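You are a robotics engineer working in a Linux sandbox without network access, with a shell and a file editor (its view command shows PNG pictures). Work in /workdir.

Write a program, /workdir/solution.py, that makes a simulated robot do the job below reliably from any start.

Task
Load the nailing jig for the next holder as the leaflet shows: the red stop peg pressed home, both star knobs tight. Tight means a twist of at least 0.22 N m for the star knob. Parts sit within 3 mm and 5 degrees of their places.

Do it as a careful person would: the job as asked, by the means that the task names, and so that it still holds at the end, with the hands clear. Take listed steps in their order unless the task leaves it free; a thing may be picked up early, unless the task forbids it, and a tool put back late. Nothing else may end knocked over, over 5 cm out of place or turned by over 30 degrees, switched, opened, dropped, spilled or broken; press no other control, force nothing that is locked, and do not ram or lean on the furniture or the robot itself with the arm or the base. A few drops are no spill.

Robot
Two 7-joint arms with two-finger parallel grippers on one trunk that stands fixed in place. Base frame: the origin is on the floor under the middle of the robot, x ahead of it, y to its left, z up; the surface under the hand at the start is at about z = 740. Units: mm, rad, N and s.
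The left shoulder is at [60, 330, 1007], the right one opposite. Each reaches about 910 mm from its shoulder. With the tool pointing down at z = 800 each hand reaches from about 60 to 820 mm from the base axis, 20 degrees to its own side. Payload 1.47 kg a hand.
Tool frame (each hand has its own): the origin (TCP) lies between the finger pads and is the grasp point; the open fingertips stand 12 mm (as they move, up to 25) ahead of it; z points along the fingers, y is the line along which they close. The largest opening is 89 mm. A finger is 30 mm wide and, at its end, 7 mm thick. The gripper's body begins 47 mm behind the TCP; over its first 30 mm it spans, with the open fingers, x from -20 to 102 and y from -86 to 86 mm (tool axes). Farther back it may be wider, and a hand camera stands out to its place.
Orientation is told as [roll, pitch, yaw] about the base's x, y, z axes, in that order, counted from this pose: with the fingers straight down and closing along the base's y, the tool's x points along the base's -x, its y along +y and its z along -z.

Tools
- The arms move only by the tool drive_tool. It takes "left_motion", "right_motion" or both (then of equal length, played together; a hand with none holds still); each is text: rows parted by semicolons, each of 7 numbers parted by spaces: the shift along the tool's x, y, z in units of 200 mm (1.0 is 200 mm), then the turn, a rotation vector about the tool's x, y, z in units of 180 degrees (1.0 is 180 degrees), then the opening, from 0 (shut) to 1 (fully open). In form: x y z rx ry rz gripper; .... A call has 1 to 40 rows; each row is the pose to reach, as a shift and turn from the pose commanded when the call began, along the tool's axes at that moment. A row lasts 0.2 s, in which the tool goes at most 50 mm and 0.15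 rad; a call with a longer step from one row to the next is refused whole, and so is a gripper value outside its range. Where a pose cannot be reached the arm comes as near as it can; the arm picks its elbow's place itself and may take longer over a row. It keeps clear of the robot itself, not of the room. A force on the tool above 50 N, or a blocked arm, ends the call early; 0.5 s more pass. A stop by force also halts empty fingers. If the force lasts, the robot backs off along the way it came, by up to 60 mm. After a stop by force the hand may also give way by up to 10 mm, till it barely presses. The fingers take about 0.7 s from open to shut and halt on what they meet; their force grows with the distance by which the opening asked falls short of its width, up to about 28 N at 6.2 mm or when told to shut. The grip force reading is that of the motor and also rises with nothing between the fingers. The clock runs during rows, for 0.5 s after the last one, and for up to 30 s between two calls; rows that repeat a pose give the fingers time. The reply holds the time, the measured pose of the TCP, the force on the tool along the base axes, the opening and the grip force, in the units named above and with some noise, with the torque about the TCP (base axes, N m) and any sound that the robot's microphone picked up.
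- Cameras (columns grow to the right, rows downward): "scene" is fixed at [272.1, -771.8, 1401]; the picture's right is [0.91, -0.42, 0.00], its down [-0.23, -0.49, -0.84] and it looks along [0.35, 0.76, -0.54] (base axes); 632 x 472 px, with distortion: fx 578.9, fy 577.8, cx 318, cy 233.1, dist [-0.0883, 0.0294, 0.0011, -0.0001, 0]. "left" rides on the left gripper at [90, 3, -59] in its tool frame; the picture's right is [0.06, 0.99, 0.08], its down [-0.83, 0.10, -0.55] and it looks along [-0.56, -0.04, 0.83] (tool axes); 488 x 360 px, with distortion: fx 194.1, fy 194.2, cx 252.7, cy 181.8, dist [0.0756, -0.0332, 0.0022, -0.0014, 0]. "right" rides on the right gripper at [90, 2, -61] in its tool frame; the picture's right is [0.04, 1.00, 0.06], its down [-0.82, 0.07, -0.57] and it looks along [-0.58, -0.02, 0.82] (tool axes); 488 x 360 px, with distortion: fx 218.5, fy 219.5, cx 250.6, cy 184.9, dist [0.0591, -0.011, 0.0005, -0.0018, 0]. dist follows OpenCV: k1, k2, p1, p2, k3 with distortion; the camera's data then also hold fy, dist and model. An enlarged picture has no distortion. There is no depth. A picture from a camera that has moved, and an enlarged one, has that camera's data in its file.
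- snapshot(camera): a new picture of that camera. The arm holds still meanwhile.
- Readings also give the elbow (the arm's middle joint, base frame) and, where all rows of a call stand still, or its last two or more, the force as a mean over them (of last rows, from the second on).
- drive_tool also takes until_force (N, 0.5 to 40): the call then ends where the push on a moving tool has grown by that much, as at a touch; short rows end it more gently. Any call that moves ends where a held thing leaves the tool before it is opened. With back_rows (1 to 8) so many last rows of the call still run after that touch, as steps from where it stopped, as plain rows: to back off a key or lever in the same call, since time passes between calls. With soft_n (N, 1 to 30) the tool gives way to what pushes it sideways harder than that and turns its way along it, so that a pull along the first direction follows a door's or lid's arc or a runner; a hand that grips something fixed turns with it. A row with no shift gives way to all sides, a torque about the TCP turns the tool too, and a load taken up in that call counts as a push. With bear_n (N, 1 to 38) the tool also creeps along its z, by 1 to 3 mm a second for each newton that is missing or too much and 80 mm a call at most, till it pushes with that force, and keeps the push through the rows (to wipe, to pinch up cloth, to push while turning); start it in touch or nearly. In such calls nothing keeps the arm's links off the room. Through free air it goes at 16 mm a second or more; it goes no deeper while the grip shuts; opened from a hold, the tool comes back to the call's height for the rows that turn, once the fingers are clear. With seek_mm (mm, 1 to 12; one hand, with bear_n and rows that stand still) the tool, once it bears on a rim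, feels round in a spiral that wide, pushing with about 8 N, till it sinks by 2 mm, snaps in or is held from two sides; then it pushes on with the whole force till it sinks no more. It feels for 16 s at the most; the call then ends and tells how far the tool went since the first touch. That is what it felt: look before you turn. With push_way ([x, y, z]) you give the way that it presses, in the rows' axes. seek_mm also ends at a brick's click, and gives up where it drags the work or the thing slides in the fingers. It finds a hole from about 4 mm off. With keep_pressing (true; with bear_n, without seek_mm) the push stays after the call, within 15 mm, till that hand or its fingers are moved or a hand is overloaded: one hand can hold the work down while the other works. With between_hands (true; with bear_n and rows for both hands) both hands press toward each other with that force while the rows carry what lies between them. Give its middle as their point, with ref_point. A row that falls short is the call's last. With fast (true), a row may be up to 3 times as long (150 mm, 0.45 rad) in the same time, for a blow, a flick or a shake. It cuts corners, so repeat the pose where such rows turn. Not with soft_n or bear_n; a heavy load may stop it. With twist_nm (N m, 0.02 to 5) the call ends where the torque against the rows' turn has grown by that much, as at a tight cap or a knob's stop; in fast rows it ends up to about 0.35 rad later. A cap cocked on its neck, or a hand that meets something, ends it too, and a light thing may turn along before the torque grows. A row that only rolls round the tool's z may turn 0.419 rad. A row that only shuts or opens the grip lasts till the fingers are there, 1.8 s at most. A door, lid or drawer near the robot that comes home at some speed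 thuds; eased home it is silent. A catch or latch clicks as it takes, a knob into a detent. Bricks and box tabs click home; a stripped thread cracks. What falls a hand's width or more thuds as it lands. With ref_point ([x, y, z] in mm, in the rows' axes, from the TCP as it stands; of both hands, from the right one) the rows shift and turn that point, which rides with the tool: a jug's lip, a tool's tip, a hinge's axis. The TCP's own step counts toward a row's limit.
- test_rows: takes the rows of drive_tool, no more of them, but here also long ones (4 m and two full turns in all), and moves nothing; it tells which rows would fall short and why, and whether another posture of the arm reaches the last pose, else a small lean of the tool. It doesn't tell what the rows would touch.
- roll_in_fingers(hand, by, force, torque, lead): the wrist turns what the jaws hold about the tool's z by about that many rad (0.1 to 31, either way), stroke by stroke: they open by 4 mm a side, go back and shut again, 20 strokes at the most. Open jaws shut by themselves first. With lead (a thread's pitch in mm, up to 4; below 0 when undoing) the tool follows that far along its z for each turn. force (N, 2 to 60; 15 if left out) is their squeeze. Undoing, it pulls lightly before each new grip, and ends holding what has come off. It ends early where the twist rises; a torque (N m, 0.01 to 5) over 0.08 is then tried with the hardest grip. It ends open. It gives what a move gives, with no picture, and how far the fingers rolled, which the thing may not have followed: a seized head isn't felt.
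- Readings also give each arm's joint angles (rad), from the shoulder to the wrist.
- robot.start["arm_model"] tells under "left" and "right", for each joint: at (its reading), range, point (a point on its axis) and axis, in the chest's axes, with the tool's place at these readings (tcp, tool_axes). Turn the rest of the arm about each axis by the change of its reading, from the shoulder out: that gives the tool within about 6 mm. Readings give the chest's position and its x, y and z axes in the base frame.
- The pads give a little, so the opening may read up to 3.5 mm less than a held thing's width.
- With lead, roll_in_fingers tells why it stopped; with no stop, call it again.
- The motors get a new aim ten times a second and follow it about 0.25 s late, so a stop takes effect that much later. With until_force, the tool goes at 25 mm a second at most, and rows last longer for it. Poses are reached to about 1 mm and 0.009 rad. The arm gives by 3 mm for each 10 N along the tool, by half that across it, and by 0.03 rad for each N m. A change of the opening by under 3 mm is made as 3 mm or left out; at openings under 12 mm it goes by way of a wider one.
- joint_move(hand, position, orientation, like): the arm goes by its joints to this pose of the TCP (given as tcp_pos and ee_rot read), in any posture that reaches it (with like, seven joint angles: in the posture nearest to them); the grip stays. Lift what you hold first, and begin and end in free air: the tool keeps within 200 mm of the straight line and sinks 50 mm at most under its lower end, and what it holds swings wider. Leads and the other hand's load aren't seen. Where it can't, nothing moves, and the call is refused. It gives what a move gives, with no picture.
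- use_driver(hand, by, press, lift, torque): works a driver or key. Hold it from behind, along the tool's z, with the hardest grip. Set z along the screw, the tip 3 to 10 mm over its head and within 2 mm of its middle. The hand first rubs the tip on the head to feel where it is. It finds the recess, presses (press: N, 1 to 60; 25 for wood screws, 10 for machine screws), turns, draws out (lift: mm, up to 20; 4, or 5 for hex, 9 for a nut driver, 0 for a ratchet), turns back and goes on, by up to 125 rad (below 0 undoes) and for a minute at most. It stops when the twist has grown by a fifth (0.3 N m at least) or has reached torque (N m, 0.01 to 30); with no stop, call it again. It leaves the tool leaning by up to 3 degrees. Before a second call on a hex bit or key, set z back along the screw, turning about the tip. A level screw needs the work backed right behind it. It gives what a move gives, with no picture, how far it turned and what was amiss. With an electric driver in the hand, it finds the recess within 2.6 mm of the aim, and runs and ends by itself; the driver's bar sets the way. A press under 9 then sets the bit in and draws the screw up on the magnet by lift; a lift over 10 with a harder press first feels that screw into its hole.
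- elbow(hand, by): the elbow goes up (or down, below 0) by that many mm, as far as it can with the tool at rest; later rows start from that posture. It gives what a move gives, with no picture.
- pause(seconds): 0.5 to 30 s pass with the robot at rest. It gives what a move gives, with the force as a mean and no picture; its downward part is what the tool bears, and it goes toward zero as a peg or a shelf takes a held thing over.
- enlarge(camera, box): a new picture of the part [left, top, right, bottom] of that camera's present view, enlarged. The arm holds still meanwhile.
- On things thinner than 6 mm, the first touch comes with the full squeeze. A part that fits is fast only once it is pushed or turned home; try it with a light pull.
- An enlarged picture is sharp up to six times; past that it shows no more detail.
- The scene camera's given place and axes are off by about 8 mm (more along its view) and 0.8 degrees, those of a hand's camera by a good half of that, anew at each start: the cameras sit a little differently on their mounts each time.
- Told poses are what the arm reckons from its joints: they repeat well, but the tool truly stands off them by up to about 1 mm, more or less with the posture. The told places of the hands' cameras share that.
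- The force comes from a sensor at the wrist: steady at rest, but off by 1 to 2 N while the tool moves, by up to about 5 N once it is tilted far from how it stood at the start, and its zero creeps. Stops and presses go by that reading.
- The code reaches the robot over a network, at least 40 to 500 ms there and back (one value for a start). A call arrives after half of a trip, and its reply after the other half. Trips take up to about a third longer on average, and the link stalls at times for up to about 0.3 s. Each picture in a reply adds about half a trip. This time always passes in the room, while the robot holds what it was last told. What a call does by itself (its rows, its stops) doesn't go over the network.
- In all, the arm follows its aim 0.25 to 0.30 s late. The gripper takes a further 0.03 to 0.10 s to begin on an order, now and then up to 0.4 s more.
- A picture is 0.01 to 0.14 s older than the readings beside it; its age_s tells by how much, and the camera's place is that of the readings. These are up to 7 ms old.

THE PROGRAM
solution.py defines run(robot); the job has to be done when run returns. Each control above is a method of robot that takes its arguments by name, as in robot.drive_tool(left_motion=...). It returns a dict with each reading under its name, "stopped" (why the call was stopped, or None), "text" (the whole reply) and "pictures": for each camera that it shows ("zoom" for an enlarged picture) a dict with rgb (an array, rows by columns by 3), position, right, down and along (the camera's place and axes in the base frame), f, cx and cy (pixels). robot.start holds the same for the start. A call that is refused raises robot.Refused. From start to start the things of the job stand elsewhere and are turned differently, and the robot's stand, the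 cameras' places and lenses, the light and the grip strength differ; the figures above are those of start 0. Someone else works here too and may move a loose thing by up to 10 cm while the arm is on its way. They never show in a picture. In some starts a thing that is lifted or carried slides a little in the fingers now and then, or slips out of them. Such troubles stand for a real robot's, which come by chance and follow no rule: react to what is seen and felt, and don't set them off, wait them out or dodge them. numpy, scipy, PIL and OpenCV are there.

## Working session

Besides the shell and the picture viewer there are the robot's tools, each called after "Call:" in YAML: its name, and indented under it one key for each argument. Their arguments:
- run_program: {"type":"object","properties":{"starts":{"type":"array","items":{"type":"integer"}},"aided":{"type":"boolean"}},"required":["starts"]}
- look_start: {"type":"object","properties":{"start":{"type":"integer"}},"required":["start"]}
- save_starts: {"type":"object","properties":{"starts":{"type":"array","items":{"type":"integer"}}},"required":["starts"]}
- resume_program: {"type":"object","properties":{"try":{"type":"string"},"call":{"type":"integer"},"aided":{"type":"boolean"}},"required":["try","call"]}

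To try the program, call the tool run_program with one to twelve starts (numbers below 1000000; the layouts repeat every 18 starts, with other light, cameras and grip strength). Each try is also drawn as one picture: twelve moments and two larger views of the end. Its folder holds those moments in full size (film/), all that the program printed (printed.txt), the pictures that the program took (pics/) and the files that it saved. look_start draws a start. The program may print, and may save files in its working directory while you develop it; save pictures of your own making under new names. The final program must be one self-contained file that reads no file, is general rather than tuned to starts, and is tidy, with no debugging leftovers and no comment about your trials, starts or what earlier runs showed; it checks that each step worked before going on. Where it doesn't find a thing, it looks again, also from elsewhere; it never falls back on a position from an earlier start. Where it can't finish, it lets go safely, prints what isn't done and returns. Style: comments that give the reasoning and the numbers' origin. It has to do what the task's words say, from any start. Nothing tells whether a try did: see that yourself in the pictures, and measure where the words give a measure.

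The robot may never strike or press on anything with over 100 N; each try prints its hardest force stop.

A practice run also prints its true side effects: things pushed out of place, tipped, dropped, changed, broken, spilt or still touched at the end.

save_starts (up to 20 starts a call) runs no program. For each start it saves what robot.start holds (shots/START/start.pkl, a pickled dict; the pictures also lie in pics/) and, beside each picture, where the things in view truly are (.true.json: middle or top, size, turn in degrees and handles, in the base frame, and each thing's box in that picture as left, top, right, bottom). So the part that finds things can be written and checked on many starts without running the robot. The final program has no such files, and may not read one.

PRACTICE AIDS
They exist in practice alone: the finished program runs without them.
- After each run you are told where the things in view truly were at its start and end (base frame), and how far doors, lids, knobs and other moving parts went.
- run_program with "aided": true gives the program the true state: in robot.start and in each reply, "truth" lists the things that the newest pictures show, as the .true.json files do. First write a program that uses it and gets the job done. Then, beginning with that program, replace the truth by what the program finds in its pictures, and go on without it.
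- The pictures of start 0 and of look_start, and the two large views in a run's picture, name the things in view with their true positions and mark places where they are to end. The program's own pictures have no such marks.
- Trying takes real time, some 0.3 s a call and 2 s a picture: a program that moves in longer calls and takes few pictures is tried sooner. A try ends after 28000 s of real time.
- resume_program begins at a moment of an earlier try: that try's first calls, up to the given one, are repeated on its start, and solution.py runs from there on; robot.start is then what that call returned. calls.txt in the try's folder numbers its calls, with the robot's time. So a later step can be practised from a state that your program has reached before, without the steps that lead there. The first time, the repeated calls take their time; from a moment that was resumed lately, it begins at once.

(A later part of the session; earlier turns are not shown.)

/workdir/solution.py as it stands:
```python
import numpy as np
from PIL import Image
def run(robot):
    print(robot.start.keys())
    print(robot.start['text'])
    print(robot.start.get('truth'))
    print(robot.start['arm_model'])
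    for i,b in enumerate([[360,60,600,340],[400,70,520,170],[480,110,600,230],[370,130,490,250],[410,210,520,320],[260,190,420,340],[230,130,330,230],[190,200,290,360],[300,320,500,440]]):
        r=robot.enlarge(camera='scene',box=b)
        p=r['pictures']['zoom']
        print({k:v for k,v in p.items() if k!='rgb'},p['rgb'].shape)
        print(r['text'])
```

View /workdir/dev/sheet0.png

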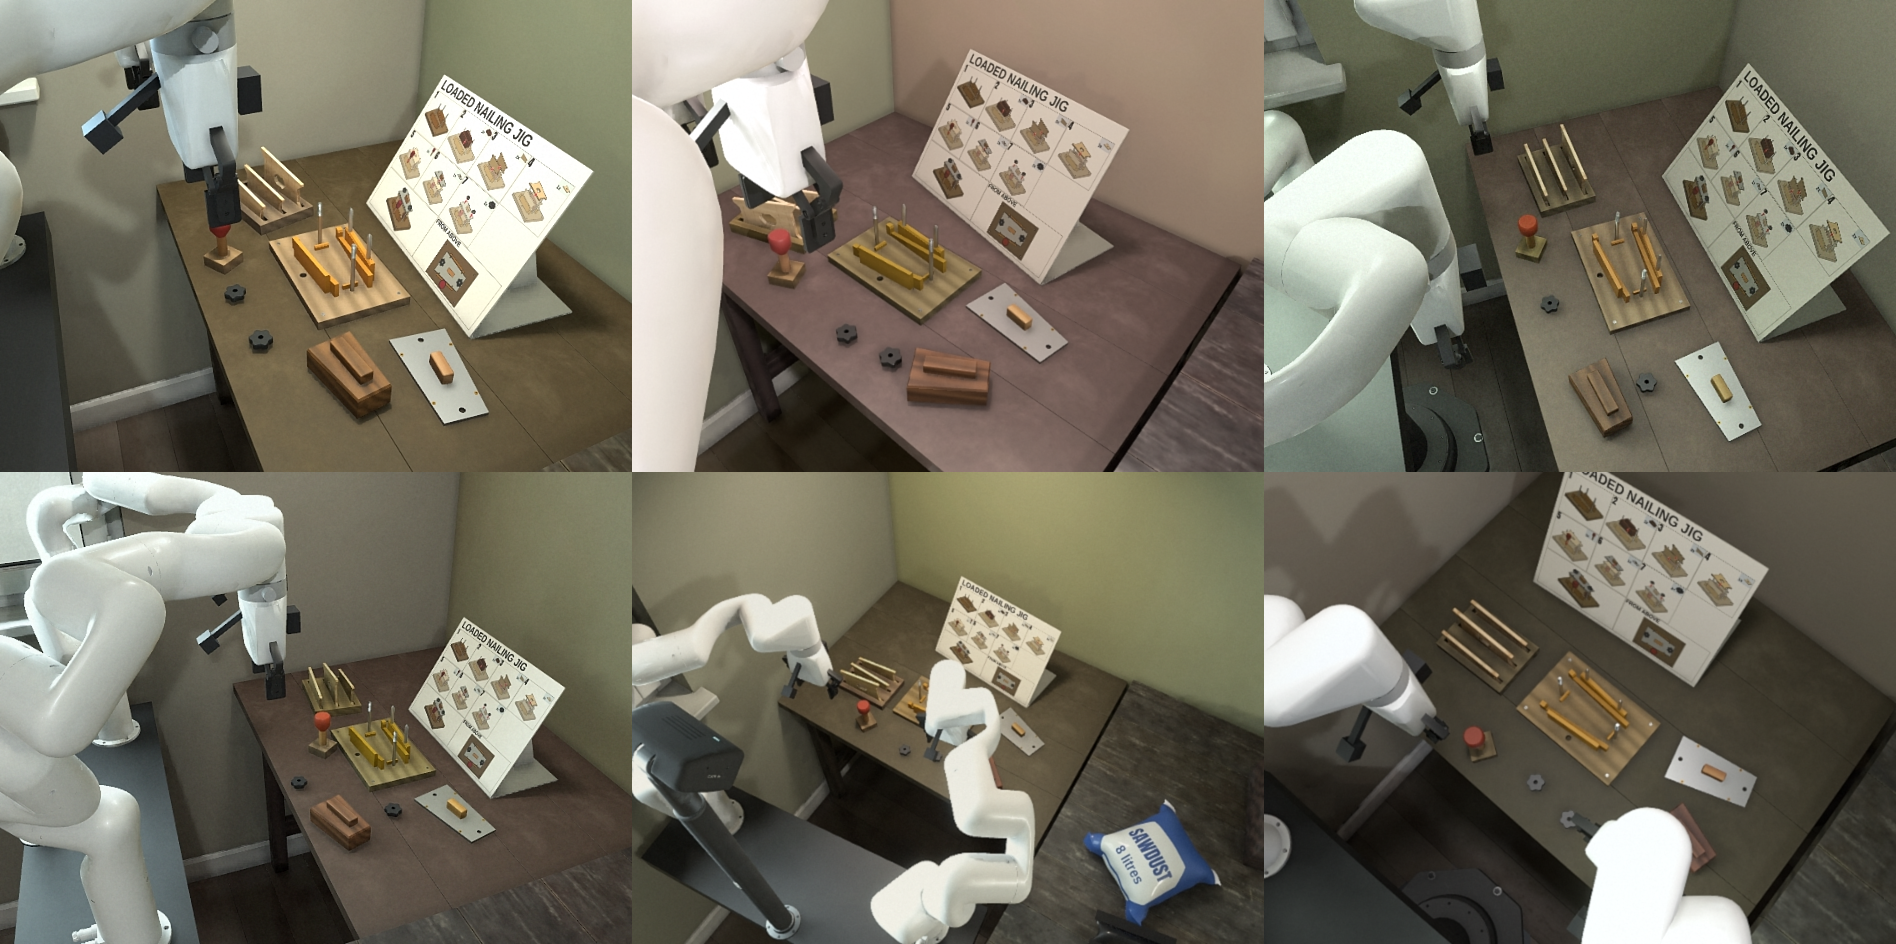

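View /workdir/dev/sheet1.png

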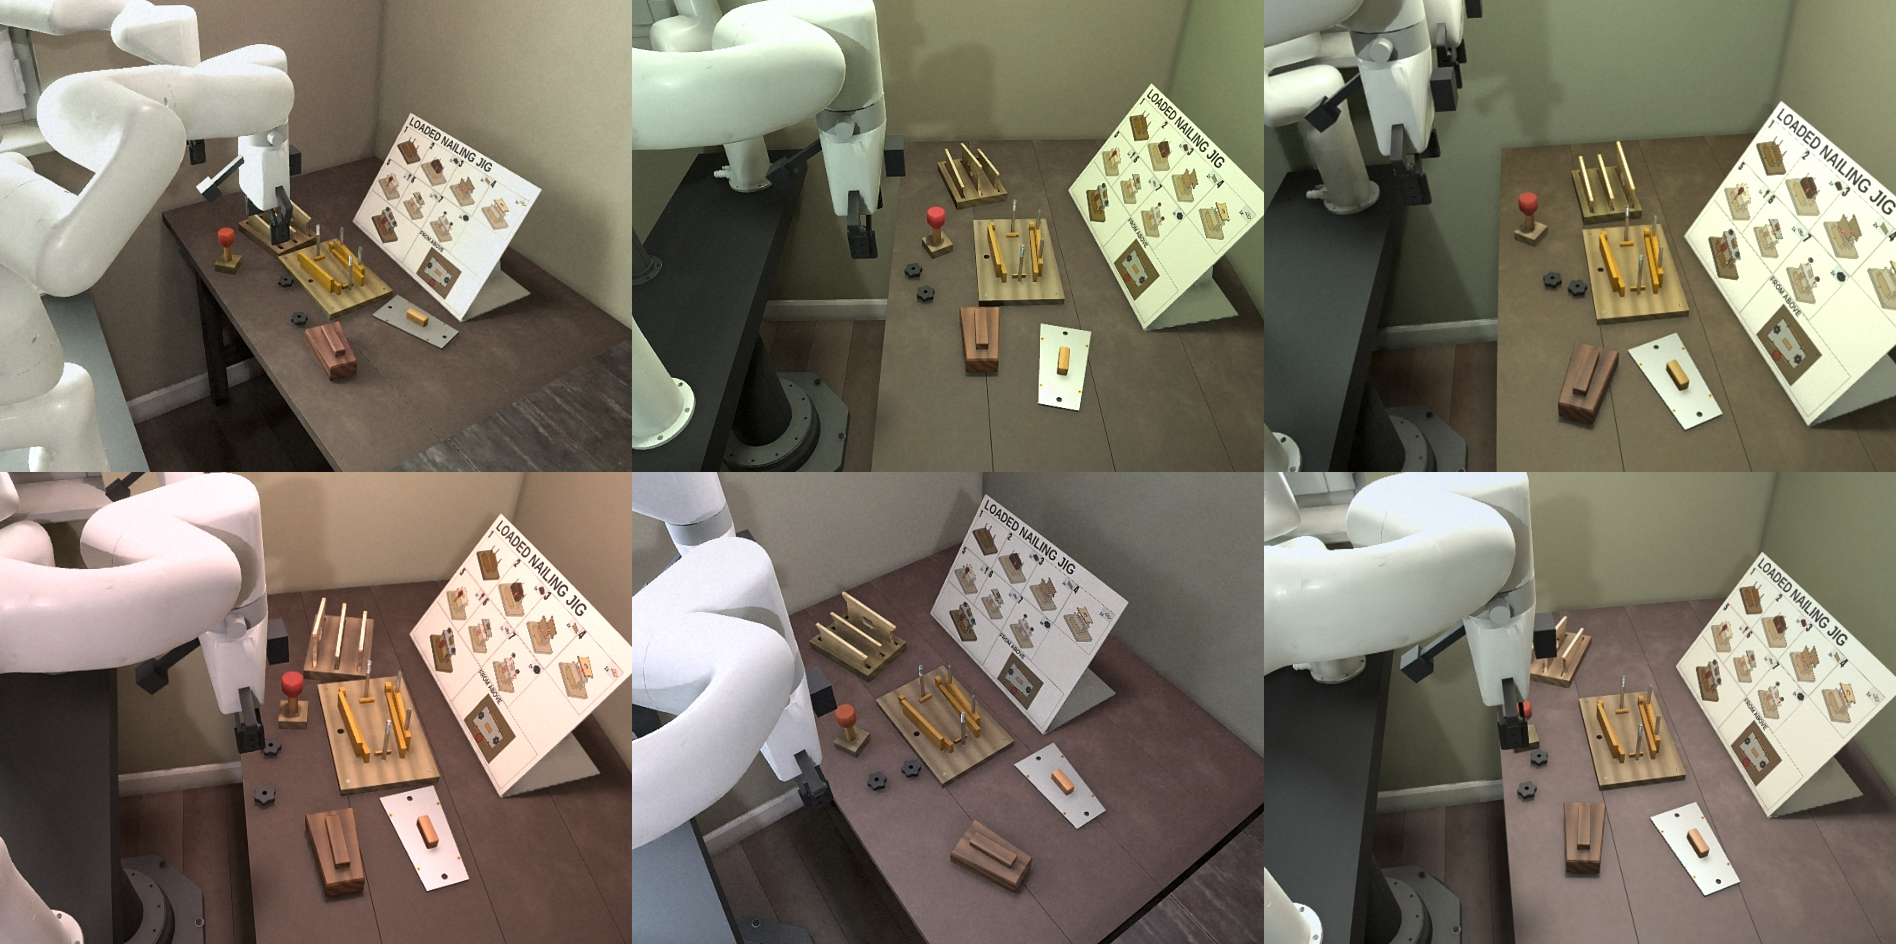

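View /workdir/dev/sheet2.png

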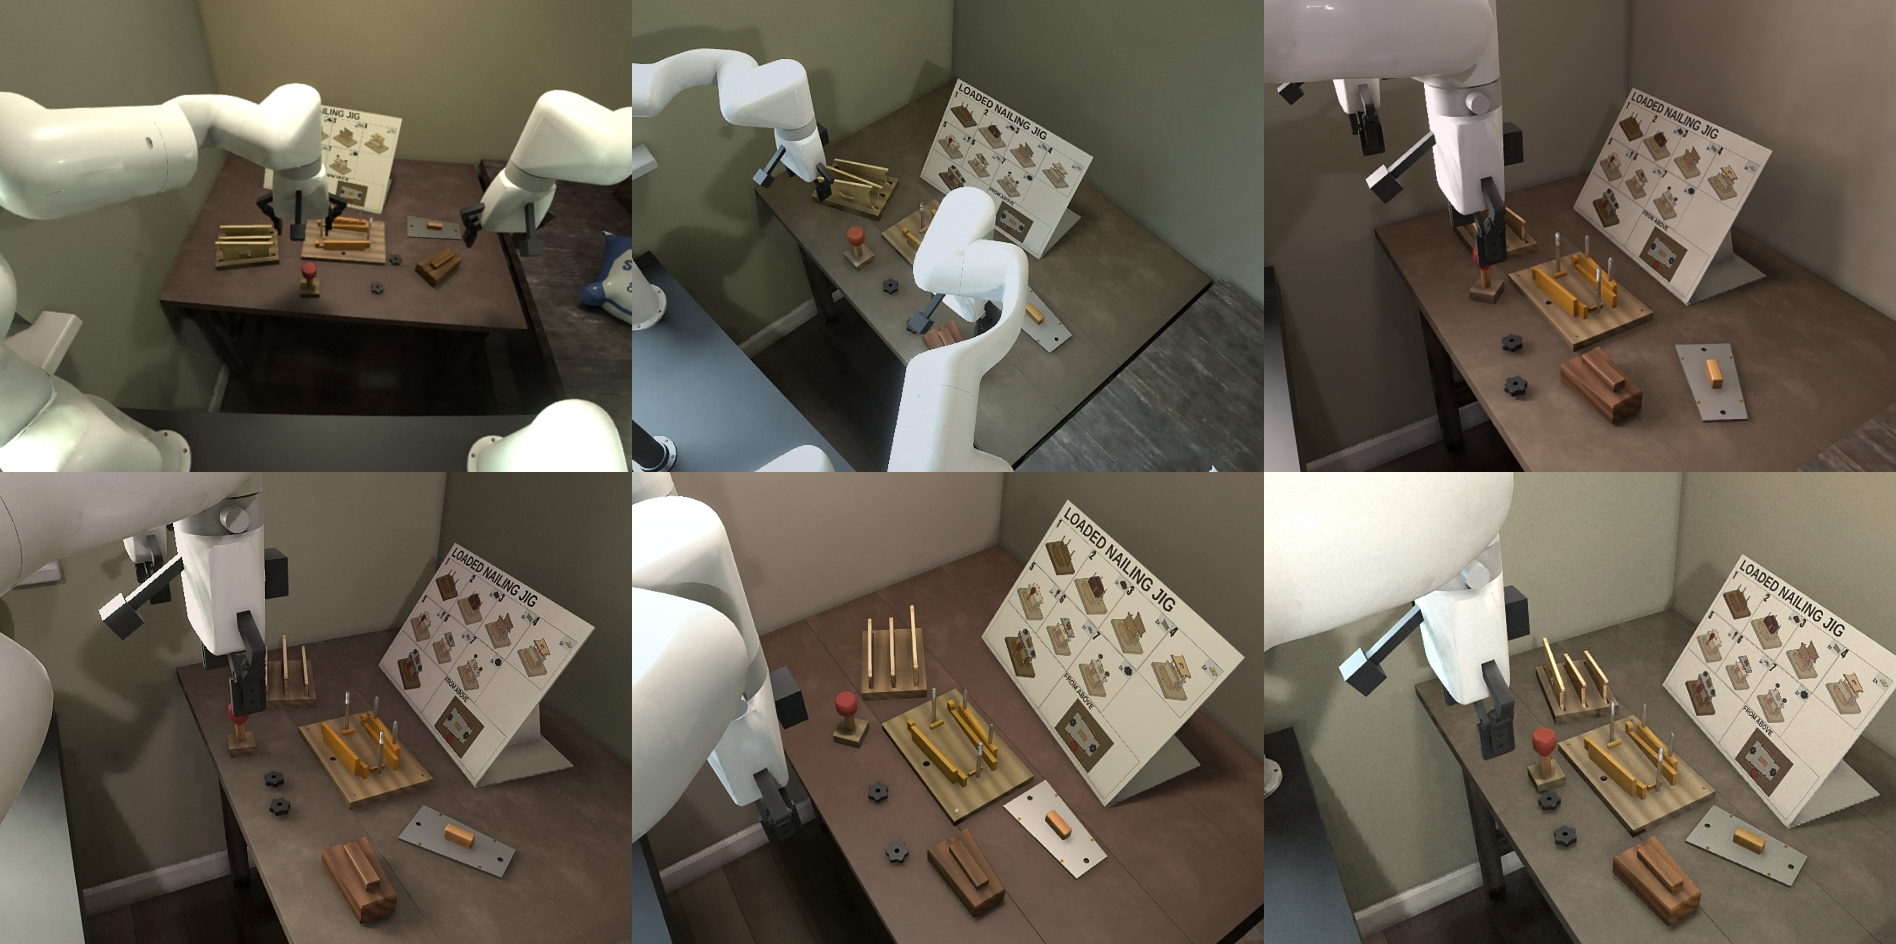

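```bash
cd /workdir; cat > dev/lib0.py <<'E'
import time, pickle
import numpy as np
import cv2
from scipy.spatial.transform import Rotation as Rot
R0=np.diag([-1.,1.,-1.])
def rpy2R(r): return Rot.from_euler('xyz',r).as_matrix()@R0
def R2rpy(R): return Rot.from_matrix(R@R0).as_euler('xyz')
def rot(axis,deg): return Rot.from_rotvec(np.radians(deg)*np.asarray(axis,float)/np.linalg.norm(axis)).as_matrix()
X,Y,Z=np.eye(3)
def down(yaw): return rot(Z,yaw)@R0
class Rig:
    def __init__(s,robot):
        s.robot=robot; s.last=robot.start; s.cmd={}; s.grip={}; s.shots=[]
        for h in('left','right'):
            s.cmd[h]=s.pose(h); s.grip[h]=min(1,s.last[h+'_opening']/88.8)
        s.cam={}
        for h in ('left','right'):
            p=robot.start['pictures'].get(h)
            if p is None: continue
            P,R=s.pose(h)
            s.cam[h]=(R.T@(p['position']-P),R.T@np.c_[p['right'],p['down'],p['along']])
    def pose(s,h): return np.array(s.last[h+'_tcp_pos'],float),rpy2R(s.last[h+'_ee_rot'])
    def call(s,name,**k):
        t=time.time(); r=getattr(s.robot,name)(**k); s.dt=time.time()-t
        if 'left_tcp_pos' in r: s.last=r
        return r
    def rows(s,h,path,step=45,astep=0.14):
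        P0,Q0=s.cmd[h]; out=[]; P,Q=P0,Q0
        for p,R,g in path:
            rv=Rot.from_matrix(Q.T@R).as_rotvec()
            n=max(1,int(np.ceil(max(np.linalg.norm(p-P)/step,np.linalg.norm(rv)/astep))))
            for i in range(1,n+1):
                out.append((P+(p-P)*i/n,Q@Rot.from_rotvec(rv*i/n).as_matrix(),g))
            P,Q=np.array(p,float),R
        return out
    def text(s,h,rows):
        P0,Q0=s.cmd[h]
        return ';'.join(' '.join('%.5f'%v for v in [*(Q0.T@(p-P0)/200),*(Rot.from_matrix(Q0.T@R).as_rotvec()/np.pi),g]) for p,R,g in rows)
    def move(s,h,p=None,R=None,g=None,step=45,astep=0.14,hold=0,quiet=False,**k):
        p=s.cmd[h][0] if p is None else np.array(p,float); R=s.cmd[h][1] if R is None else R
        g=s.grip[h] if g is None else g
        rows=s.rows(h,[(p,R,g)]*(1+hold),step,astep)
        while rows:
            ch,rows=rows[:20 if len(rows)>20 and astep>0.07 else 40],rows[20 if len(rows)>20 and astep>0.07 else 40:]
            r=s.call('drive_tool',**{h+'_motion':s.text(h,ch)},**k)
            s.grip[h]=g
            s.cmd[h]=ch[-1][:2]
            P,Q=s.pose(h)
            e=P-s.cmd[h][0]; ea=Rot.from_matrix(Q@s.cmd[h][1].T).as_rotvec()
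            if not quiet: print('move',h,np.round(s.cmd[h][0],1),'err',np.round(e,1),np.round(np.degrees(ea),2),'F',r[h+'_ft_force'],'M',r[h+'_moment'],'op',r[h+'_opening'],r[h+'_gripper_force'],'t',r['time'],'stop',r['stopped'],'dt %.1f'%s.dt)
            if r['stopped'] or np.linalg.norm(e)>4 or any(x in k for x in('bear_n','soft_n')):
                print('   TEXT',[l for l in r['text'].split('\n') if not l.startswith(('left_','right_','chest','time'))])
                s.cmd[h]=(P,Q); break
        return r
    def aim(s,h,target,dist,az,el,roll=0):
        """tool pose which puts the camera at dist from target, looking along az (deg, direction of view) and el deg below level"""
        a=np.array([np.cos(np.radians(el))*np.cos(np.radians(az)),np.cos(np.radians(el))*np.sin(np.radians(az)),-np.sin(np.radians(el))])
        r=np.array([-np.sin(np.radians(az)),np.cos(np.radians(az)),0]); r=rot(a,roll)@r
        C=np.c_[r,np.cross(a,r),a]
        t,Rc=s.cam[h]; R=C@Rc.T
        return np.array(target)-a*dist-R@t,R
    def keep(s,h,p,tag):
        d={k:(np.array(v) if k=='rgb' else v) for k,v in p.items()}; d['hand']=h; d['tag']=tag
        if h!='scene': d['tcp'],d['R']=s.pose(h); d['opening']=s.last[h+'_opening']
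        s.shots.append(d); return d
    def snap(s,h,tag=''):
        r=s.call('snapshot',camera=h); s.full=r['pictures'][h]; return s.keep(h,r['pictures'][h],tag)
    def zoom(s,h,box,tag=''):
        r=s.call('enlarge',camera=h,box=[int(b) for b in box]); return s.keep(h,r['pictures']['zoom'],tag)
    def zoom_at(s,h,pt,half,tag=''):
        p=s.robot.start['pictures'][h]
        if h=='scene': c=p['position'];C=np.c_[p['right'],p['down'],p['along']]
        else:
            P,R=s.pose(h);t,Rc=s.cam[h];c=P+R@t;C=R@Rc
        q=C.T@(np.array(pt)-c); u=p['cx']+p['f']*q[0]/q[2]; v=p['cy']+p['f']*q[1]/q[2]
        H,W=p['rgb'].shape[:2]
        w=min(half*p['f']/q[2],W/2); hh=w*H/W
        u=np.clip(u,w,W-w); v=np.clip(v,hh,H-hh)
        return s.zoom(h,[u-w,v-hh,u+w,v+hh],tag)
    def save(s):
        pickle.dump(s.shots,open('shots.pkl','wb'))
E
cat > dev/e1.py <<'E'
def run(robot):
    import os; print(os.getcwd(), type(robot.start['pictures']['left']), robot.start['pictures']['left'].keys(), [a for a in dir(robot) if not a.startswith('_')])
    g=Rig(robot)
    r=g.move('right',[400,-300,1100]); print(r.keys(), r['pictures'].keys(), type(r['pictures'])); print(r['text'])
    # leaflet, from the front
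    r=g.move('left',[560,60,1020],rot(Y,-22)@down(0)); print(r['text'])
    g.snap('left','leaf')
    print(g.dt)
    for pt in [(900,150,950),(900,60,950),(900,-40,950),(900,-130,950),(855,150,880),(855,60,880),(855,-40,880),(800,130,790),(800,-20,790)]:
        g.zoom_at('left',pt,75,'leaf')
    print(g.dt)
    J=np.array([655,50,770.])
    for az,el in [(0,80),(0,50),(-50,55),(-90,60),(50,55)]:
        p,R=g.aim('left',J,270,az,el)
        print(p,R2rpy(R))
        g.move('left',p,R)
        g.snap('left','jig'); g.zoom_at('left',J,140,'jig')
        for dy in (-55,55): g.zoom_at('left',J+[0,dy,10],75,'jig')
    g.save()
E
cat dev/lib0.py dev/e1.py > solution.py
```

```text
(no output)
```

Call:
run_program:
  starts: [0]

```text
start 0: the program ran to its end; ended at 35 s after 37 calls; force stops 0; side effects: none; picture: runs/003_start0/film.png
truly, at the start (base frame, mm): side slat middle [616.0, 279.0, 772.0], turned -78.0 degrees; side slat middle [572.0, 270.0, 772.0], turned -78.0 degrees; tapered core middle [560.0, -251.0, 769.0], turned -83.0 degrees; face slat middle [661.0, 287.0, 790.0], turned -78.0 degrees; nail guide middle [689.0, -293.0, 754.0], turned -99.0 degrees; stop peg middle [476.0, 114.0, 797.0], turned 86.0 degrees; star knob middle [465.0, 6.0, 748.0], turned -91.0 degrees; star knob middle [467.0, -121.0, 748.0], turned -114.0 degrees; peg block middle [476.0, 114.0, 751.0], turned -60.0 degrees
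truly, at the end (base frame, mm): side slat middle [616.0, 279.0, 772.0], turned -78.0 degrees; side slat middle [572.0, 270.0, 772.0], turned -78.0 degrees; tapered core middle [560.0, -251.0, 769.0], turned -83.0 degrees; face slat middle [661.0, 287.0, 790.0], turned -78.0 degrees; nail guide middle [689.0, -293.0, 754.0], turned -99.0 degrees; stop peg middle [476.0, 114.0, 797.0], turned 86.0 degrees; star knob middle [465.0, 6.0, 748.0], turned -91.0 degrees; star knob middle [467.0, -121.0, 748.0], turned -114.0 degrees; peg block middle [476.0, 114.0, 751.0], turned -60.0 degrees; leaflet middle [900.0, -39.0, 880.0], turned -96.0 degrees; slat stand middle [616.0, 278.0, 752.0], turned -78.0 degrees
_gripper_force: 0.1
left_joint angles: [0.81, 0.072, -0.262, 1.922, -0.241, 0.84, -2.457]
left_elbow: [119.2, 288.1, 1295.9]
right_tcp_pos: [400.2, -299.9, 1100.2]
right_ee_rot: [0.0, 0.0, -0.002]
right_ft_force: [0.1, 0.0, 0.1]
right_moment: [0.0, 0.02, 0.0]
right_opening: 88.8
right_gripper_force: 0.1
right_joint angles: [1.431, -0.866, -0.806, 2.046, -0.592, 1.744, -2.417]
right_elbow: [70.2, -533.0, 1225.2]
left joints allow a turn about the tool's z of: [0.524, -5.411]
chest position: [0.1, -0.1, 1007.0]
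chest axes: [[1.0, -0.0001, 0.0], [0.0001, 1.0, 0.0], [0.0, 0.0, 1.0]]
0.457944393157959
0.4094526767730713
[665.17900029  47.2384     944.74028238] [ 0.05541713  0.41987095 -0.06702916]
move left [665.2  47.2 944.7] err [-30.9   4.7  22.1] [ -1.36 -13.4    1.09] F [0.2, -0.5, 0.4] M [0.06, 0.01, -0.01] op 88.8 0.0 t 11.6 stop None dt 0.9
   TEXT ['left hand out of reach, approached as far as the arm can: row 5 (row 5: the arm is stretched; short by 16.0 mm and 0.105 rad)', "left joints allow a turn about the tool's z of: [0.349, -5.934]"]
[576.44513164  47.2384     926.41902375] [ 0.08909037 -0.10269706 -0.06152404]
move left [576.4  47.2 926.4] err [-0.3 -0.3 -0.4] [-0.18 -0.01  0.13] F [-0.3, -0.6, -0.2] M [0.09, -0.05, 0.01] op 88.8 0.1 t 15.8 stop None dt 0.7
[611.34554622  97.7290652  932.67031004] [ 0.0837309  -0.01559465 -0.93387156]
move left [611.3  97.7 932.7] err [-0.2 -0.4 -0.8] [ 0.25 -0.19  0.11] F [-0.1, -0.5, 0.3] M [0.07, -0.02, 0.01] op 88.8 0.1 t 21.1 stop None dt 1.2
[652.2384     100.19956497 937.68357704] [ 0.07838601  0.07150821 -1.63215281]
move left [652.2 100.2 937.7] err [-42.  -15.4   3.8] [-4.21 -2.38 38.45] F [0.0, -0.3, 0.1] M [0.04, 0.01, 0.0] op 88.8 0.1 t 25.7 stop stopped in row 2 (left hand): the arm was blocked; the commanded pose is now the measured one dt 0.8
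   TEXT ['left hand out of reach, approached as far as the arm can: row 1 (row 1: joint 7 at its end (1 is at the shoulder); short by 4.0 mm and 0.07 rad)', "left joints allow a turn about the tool's z of: [0.0, -6.283]", 'the left upper arm leant on something, up to 57 N', 'hardest press of base, trunk or arm so far: 44 N', 'stops so far: 1', 'stopped in row 2 (left hand): the arm was blocked; the commanded pose is now the measured one']
[615.57656289  -1.27930973 932.67031004] [ 0.0837309  -0.01559465  0.81145769]
move left [615.6  -1.3 932.7] err [ 0.2 -0.   0.9] [0.18 0.24 0.09] F [0.2, -0.5, 0.1] M [0.07, 0.01, 0.0] op 88.8 0.0 t 32.5 stop None dt 1.8
```

```bash
cd /workdir; ls runs/003_start0 runs/003_start0/pics | tr '\n' ' '; head -c 3500 runs/003_start0/printed.txt; cat runs/003_start0/calls.txt | cut -c1-150 | head -8
cat > dev/mont.py <<'E'
import sys
from PIL import Image
out=sys.argv[1]; nc=int(sys.argv[2]); fs=sys.argv[3:]
ims=[Image.open(f).convert('RGB') for f in fs]
w=max(i.width for i in ims);h=max(i.height for i in ims)
W=Image.new('RGB',(w*nc,h*((len(ims)+nc-1)//nc)))
for k,i in enumerate(ims): W.paste(i,((k%nc)*w,(k//nc)*h))
W.save(out)
E
```

```text
runs/003_start0: calls.txt film film.png pics printed.txt shots.pkl solution.py  runs/003_start0/pics: 000_left.json 000_left.png 000_right.json 000_right.png 000_scene.json 000_scene.png 003_left.json 003_left.png 004_zoom.json 004_zoom.png 005_zoom.json 005_zoom.png 006_zoom.json 006_zoom.png 008_zoom.json 008_zoom.png 009_zoom.json 009_zoom.png 010_zoom.json 010_zoom.png 011_zoom.json 011_zoom.png 012_zoom.json 012_zoom.png 013_zoom.json 013_zoom.png 016_left.json 016_left.png 017_zoom.json 017_zoom.png 018_zoom.json 018_zoom.png 019_zoom.json 019_zoom.png 021_left.json 021_left.png 022_zoom.json 022_zoom.png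 024_zoom.json 024_zoom.png 025_zoom.json 025_zoom.png 027_left.json 027_left.png 028_zoom.json 028_zoom.png 030_zoom.json 030_zoom.png 031_zoom.json 031_zoom.png 033_left.json 033_left.png 034_zoom.json 034_zoom.png 035_zoom.json 035_zoom.png 036_zoom.json 036_zoom.png 039_left.json 039_left.png 040_zoom.json 040_zoom.png 042_zoom.json 042_zoom.png 043_zoom.json 043_zoom.png /workdir/runs/003_start0 <class 'dict'> dict_keys(['position', 'right', 'down', 'along', 'f', 'cx', 'cy', 'fy', 'dist', 'model', 'age_s', 'rgb']) ['Refused', 'start']
move right [ 400. -300. 1100.] err [0.  0.3 0.6] [ 0.11 -0.    0.  ] F [0.0, 0.3, 0.3] M [-0.04, 0.02, 0.0] op 88.8 0.0 t 1.2 stop None dt 0.5
dict_keys(['stopped', 'text', 'time', 'left_tcp_pos', 'left_ee_rot', 'left_ft_force', 'left_moment', 'left_opening', 'left_gripper_force', 'left_joint angles', 'left_elbow', 'right_tcp_pos', 'right_ee_rot', 'right_ft_force', 'right_moment', 'right_opening', 'right_gripper_force', 'right_joint angles', 'right_elbow', "right joints allow a turn about the tool's z of", 'chest position', 'chest axes', 'pictures']) dict_keys([]) <class 'dict'>
time: 1.2
left_tcp_pos: [377.4, 103.5, 1101.0]
left_ee_rot: [-0.002, 0.002, 0.002]
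left_ft_force: [0.4, -0.4, 0.4]
left_moment: [0.08, 0.06, 0.0]
left_opening: 88.8
left_gripper_force: 0.0
left_joint angles: [0.892, -0.302, -0.225, 1.957, -0.065, 1.48, -2.457]
left_elbow: [45.1, 367.1, 1301.9]
right_tcp_pos: [400.0, -299.7, 1100.6]
right_ee_rot: [0.002, 0.0, -0.002]
right_ft_force: [0.0, 0.3, 0.3]
right_moment: [-0.04, 0.02, 0.0]
right_opening: 88.8
right_gripper_force: 0.0
right_joint angles: [1.431, -0.867, -0.805, 2.046, -0.592, 1.745, -2.419]
right_elbow: [70.1, -533.1, 1223.9]
right joints allow a turn about the tool's z of: [6.109, -1.396]
chest position: [0.0, 0.1, 1007.0]
chest axes: [[1.0, 0.0, 0.0], [0.0, 1.0, -0.0002], [0.0, 0.0002, 1.0]]
move left [ 560.   60. 1020.] err [-0.1  1.1 -0.9] [ 0.11  0.23 -0.07] F [-1.1, -0.1, -0.5] M [0.01, -0.19, 0.0] op 88.8 0.1 t 3.3 stop None dt 0.9
time: 3.3
left_tcp_pos: [559.9, 61.1, 1019.1]
left_ee_rot: [0.002, -0.38, -0.002]
left_ft_force: [-1.1, -0.1, -0.5]
left_moment: [0.01, -0.19, 0.0]
left_opening: 88.8
left_gripper_force: 0.1
left_joint angles: [0.81, 0.072, -0.262, 1.922, -0.241, 0.84, -2.457]
left_elbow: [119.2, 288.1, 1295.9]
right_tcp_pos: [400.2, -299.9, 1100.2]
right_ee_rot: [0.0, 0.0, -0.002]
right_ft_force: [0.1, 0.0, 0.1]
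right_moment: [0.0, 0.02, 0.0]
right_opening: 88.8
right_gripper_force: 0.1
right_joint angles: [1.431, -0.866, -0.806, 2.046, -0.592, 1.744, -2.417]
right_elbow: [70.2, -533.0, 1225.2]
left joints allow a turn about the tool's z of: [0.524, -5.411]
chest position: [0.1, -0.1, 1007.0]
chest axes: [[1.0, -0.0001, 0.0], [0.0001, 1.0, 0.0], [0.0, 0.0, 1.0]]
0.457944393157959
0.4094526767730713
[665.17900029  47.2384     944.74028238] [ 0.05541713  0.41987095 -0.06702916]
move left [665.2  47.2 944.7] err [-30.9   4.7  22.1] [ -1.36 -13.4    1.09] F [0.2, -0.5, 0.4] M [0.06, 0.01, -0.01] op 88.8 0.0 t 11.6 stop None dt 0.9
   TEXT ['left hand out of reach, approached as far as the arm can: row 5 (row 5: the arm is stretched; short by 16.0 mm and 0.105 rad)', "left joints allow a turn about the tool's z of: [0.349, -5.934]"]
[576.44513164  47.2384     926.41902375] [ 0.08909037 -0.10269706 -0.06152404]
move left [576.4  47.2 926.4] err [-0.3 -0.3 -0.4] [-0.18 -0.01  0.13] F [-0.3, -0.6, -0.2] M [0.09, -0.05, 0.01] op 88.8 0.1 t 15.8 stop None dt 0.7
[611.34554622  97.7290652  932.67031004] [ 0.0837309  -0.01559465 -0.93387156]
move left [611.3  97.7 932.7] err [-0.2 -0.4 -0.8] [ 0.25 -0.19  0.11] F [-0.1, -0.5, 0.3] M [0.07, -0.02, 0.01] op 88.8 0.1 t 21.1 stop None dt 1.2
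[652.2384     100.19956497 937.68357704] [ 0.07838601  0.07150821 -1.63215281]
move left [652.2 100.2 937.7] err [-42.  -15.4   3.8] [-4.21 -2.38 38.41 1.2 s drive_tool
2 3.3 s drive_tool
3 3.7 s snapshot
4 4.3 s enlarge
5 4.8 s enlarge
6 5.4 s enlarge
7 5.9 s enlarge
8 6.7 s enlarge
```

View /workdir/runs/003_start0/film.png

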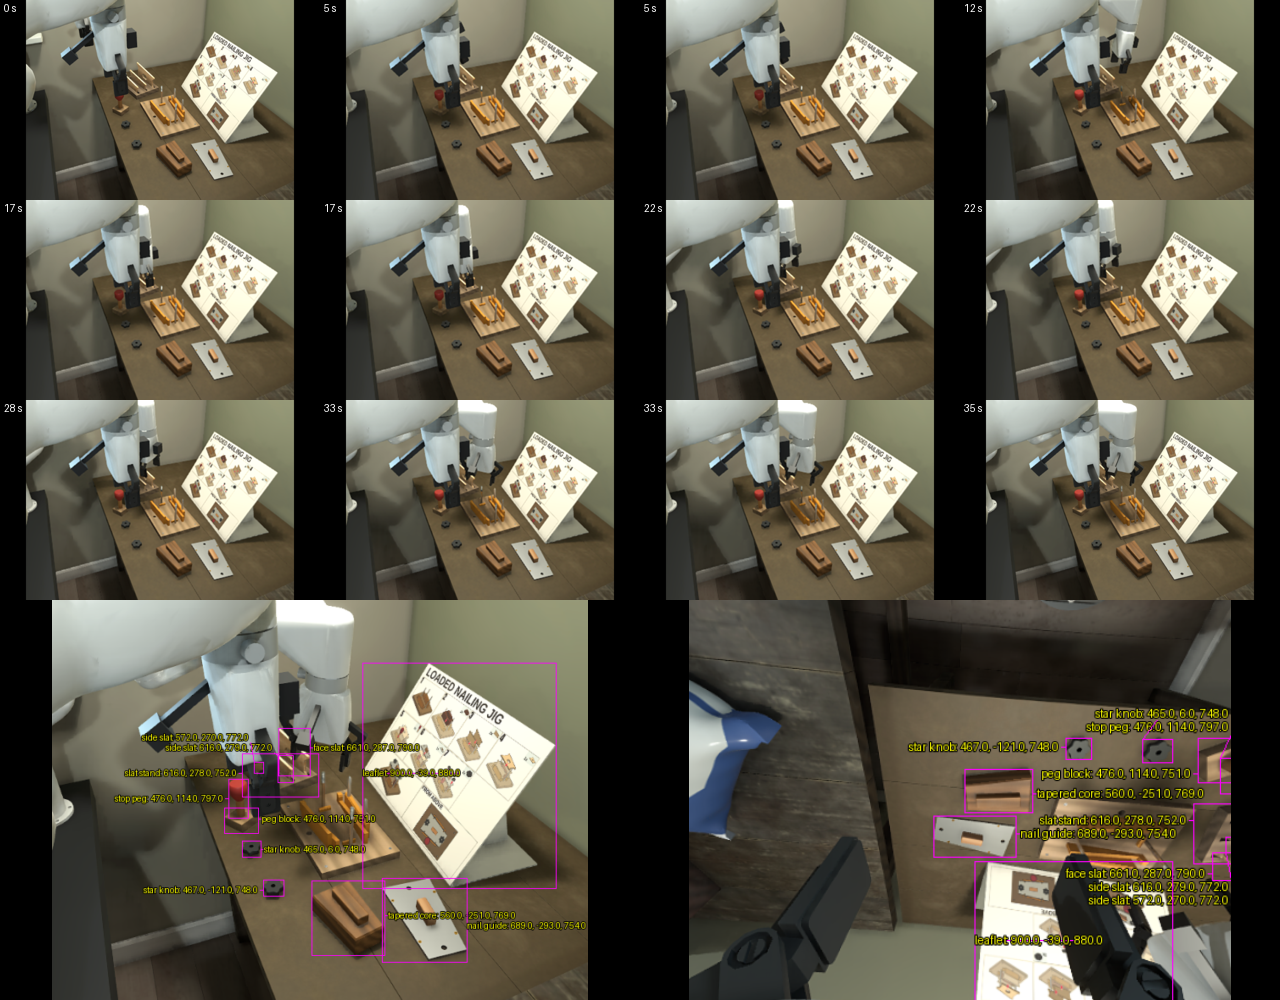

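```bash
cd /workdir; python3 - <<'E'
import pickle,numpy as np
from PIL import Image
S=pickle.load(open('runs/003_start0/shots.pkl','rb'))
def mont(ims,nc,out):
    h,w=ims[0].shape[:2]
    W=np.zeros((h*((len(ims)+nc-1)//nc),w*nc,3),np.uint8)
    for k,i in enumerate(ims): W[k//nc*h:k//nc*h+h,k%nc*w:k%nc*w+w]=i[::-1,::-1]
    Image.fromarray(W).save(out)
mont([s['rgb'] for s in S if s['tag']=='leaf'],4,'dev/a.png')
mont([s['rgb'] for s in S if s['tag']=='jig'],4,'dev/b.png')
print([s['f'] for s in S])
E
```

```text
[194.1, 1375.0, 1385.8, 1417.4, 1392.0, 1367.9, 1376.8, 1407.1, 1369.9, 1399.5, 194.1, 506.9, 921.9, 898.5, 194.1, 473.3, 855.0, 855.0, 194.1, 473.3, 927.4, 778.2, 194.1, 479.7, 944.5, 791.6, 194.1, 476.5, 772.7, 939.7]
```

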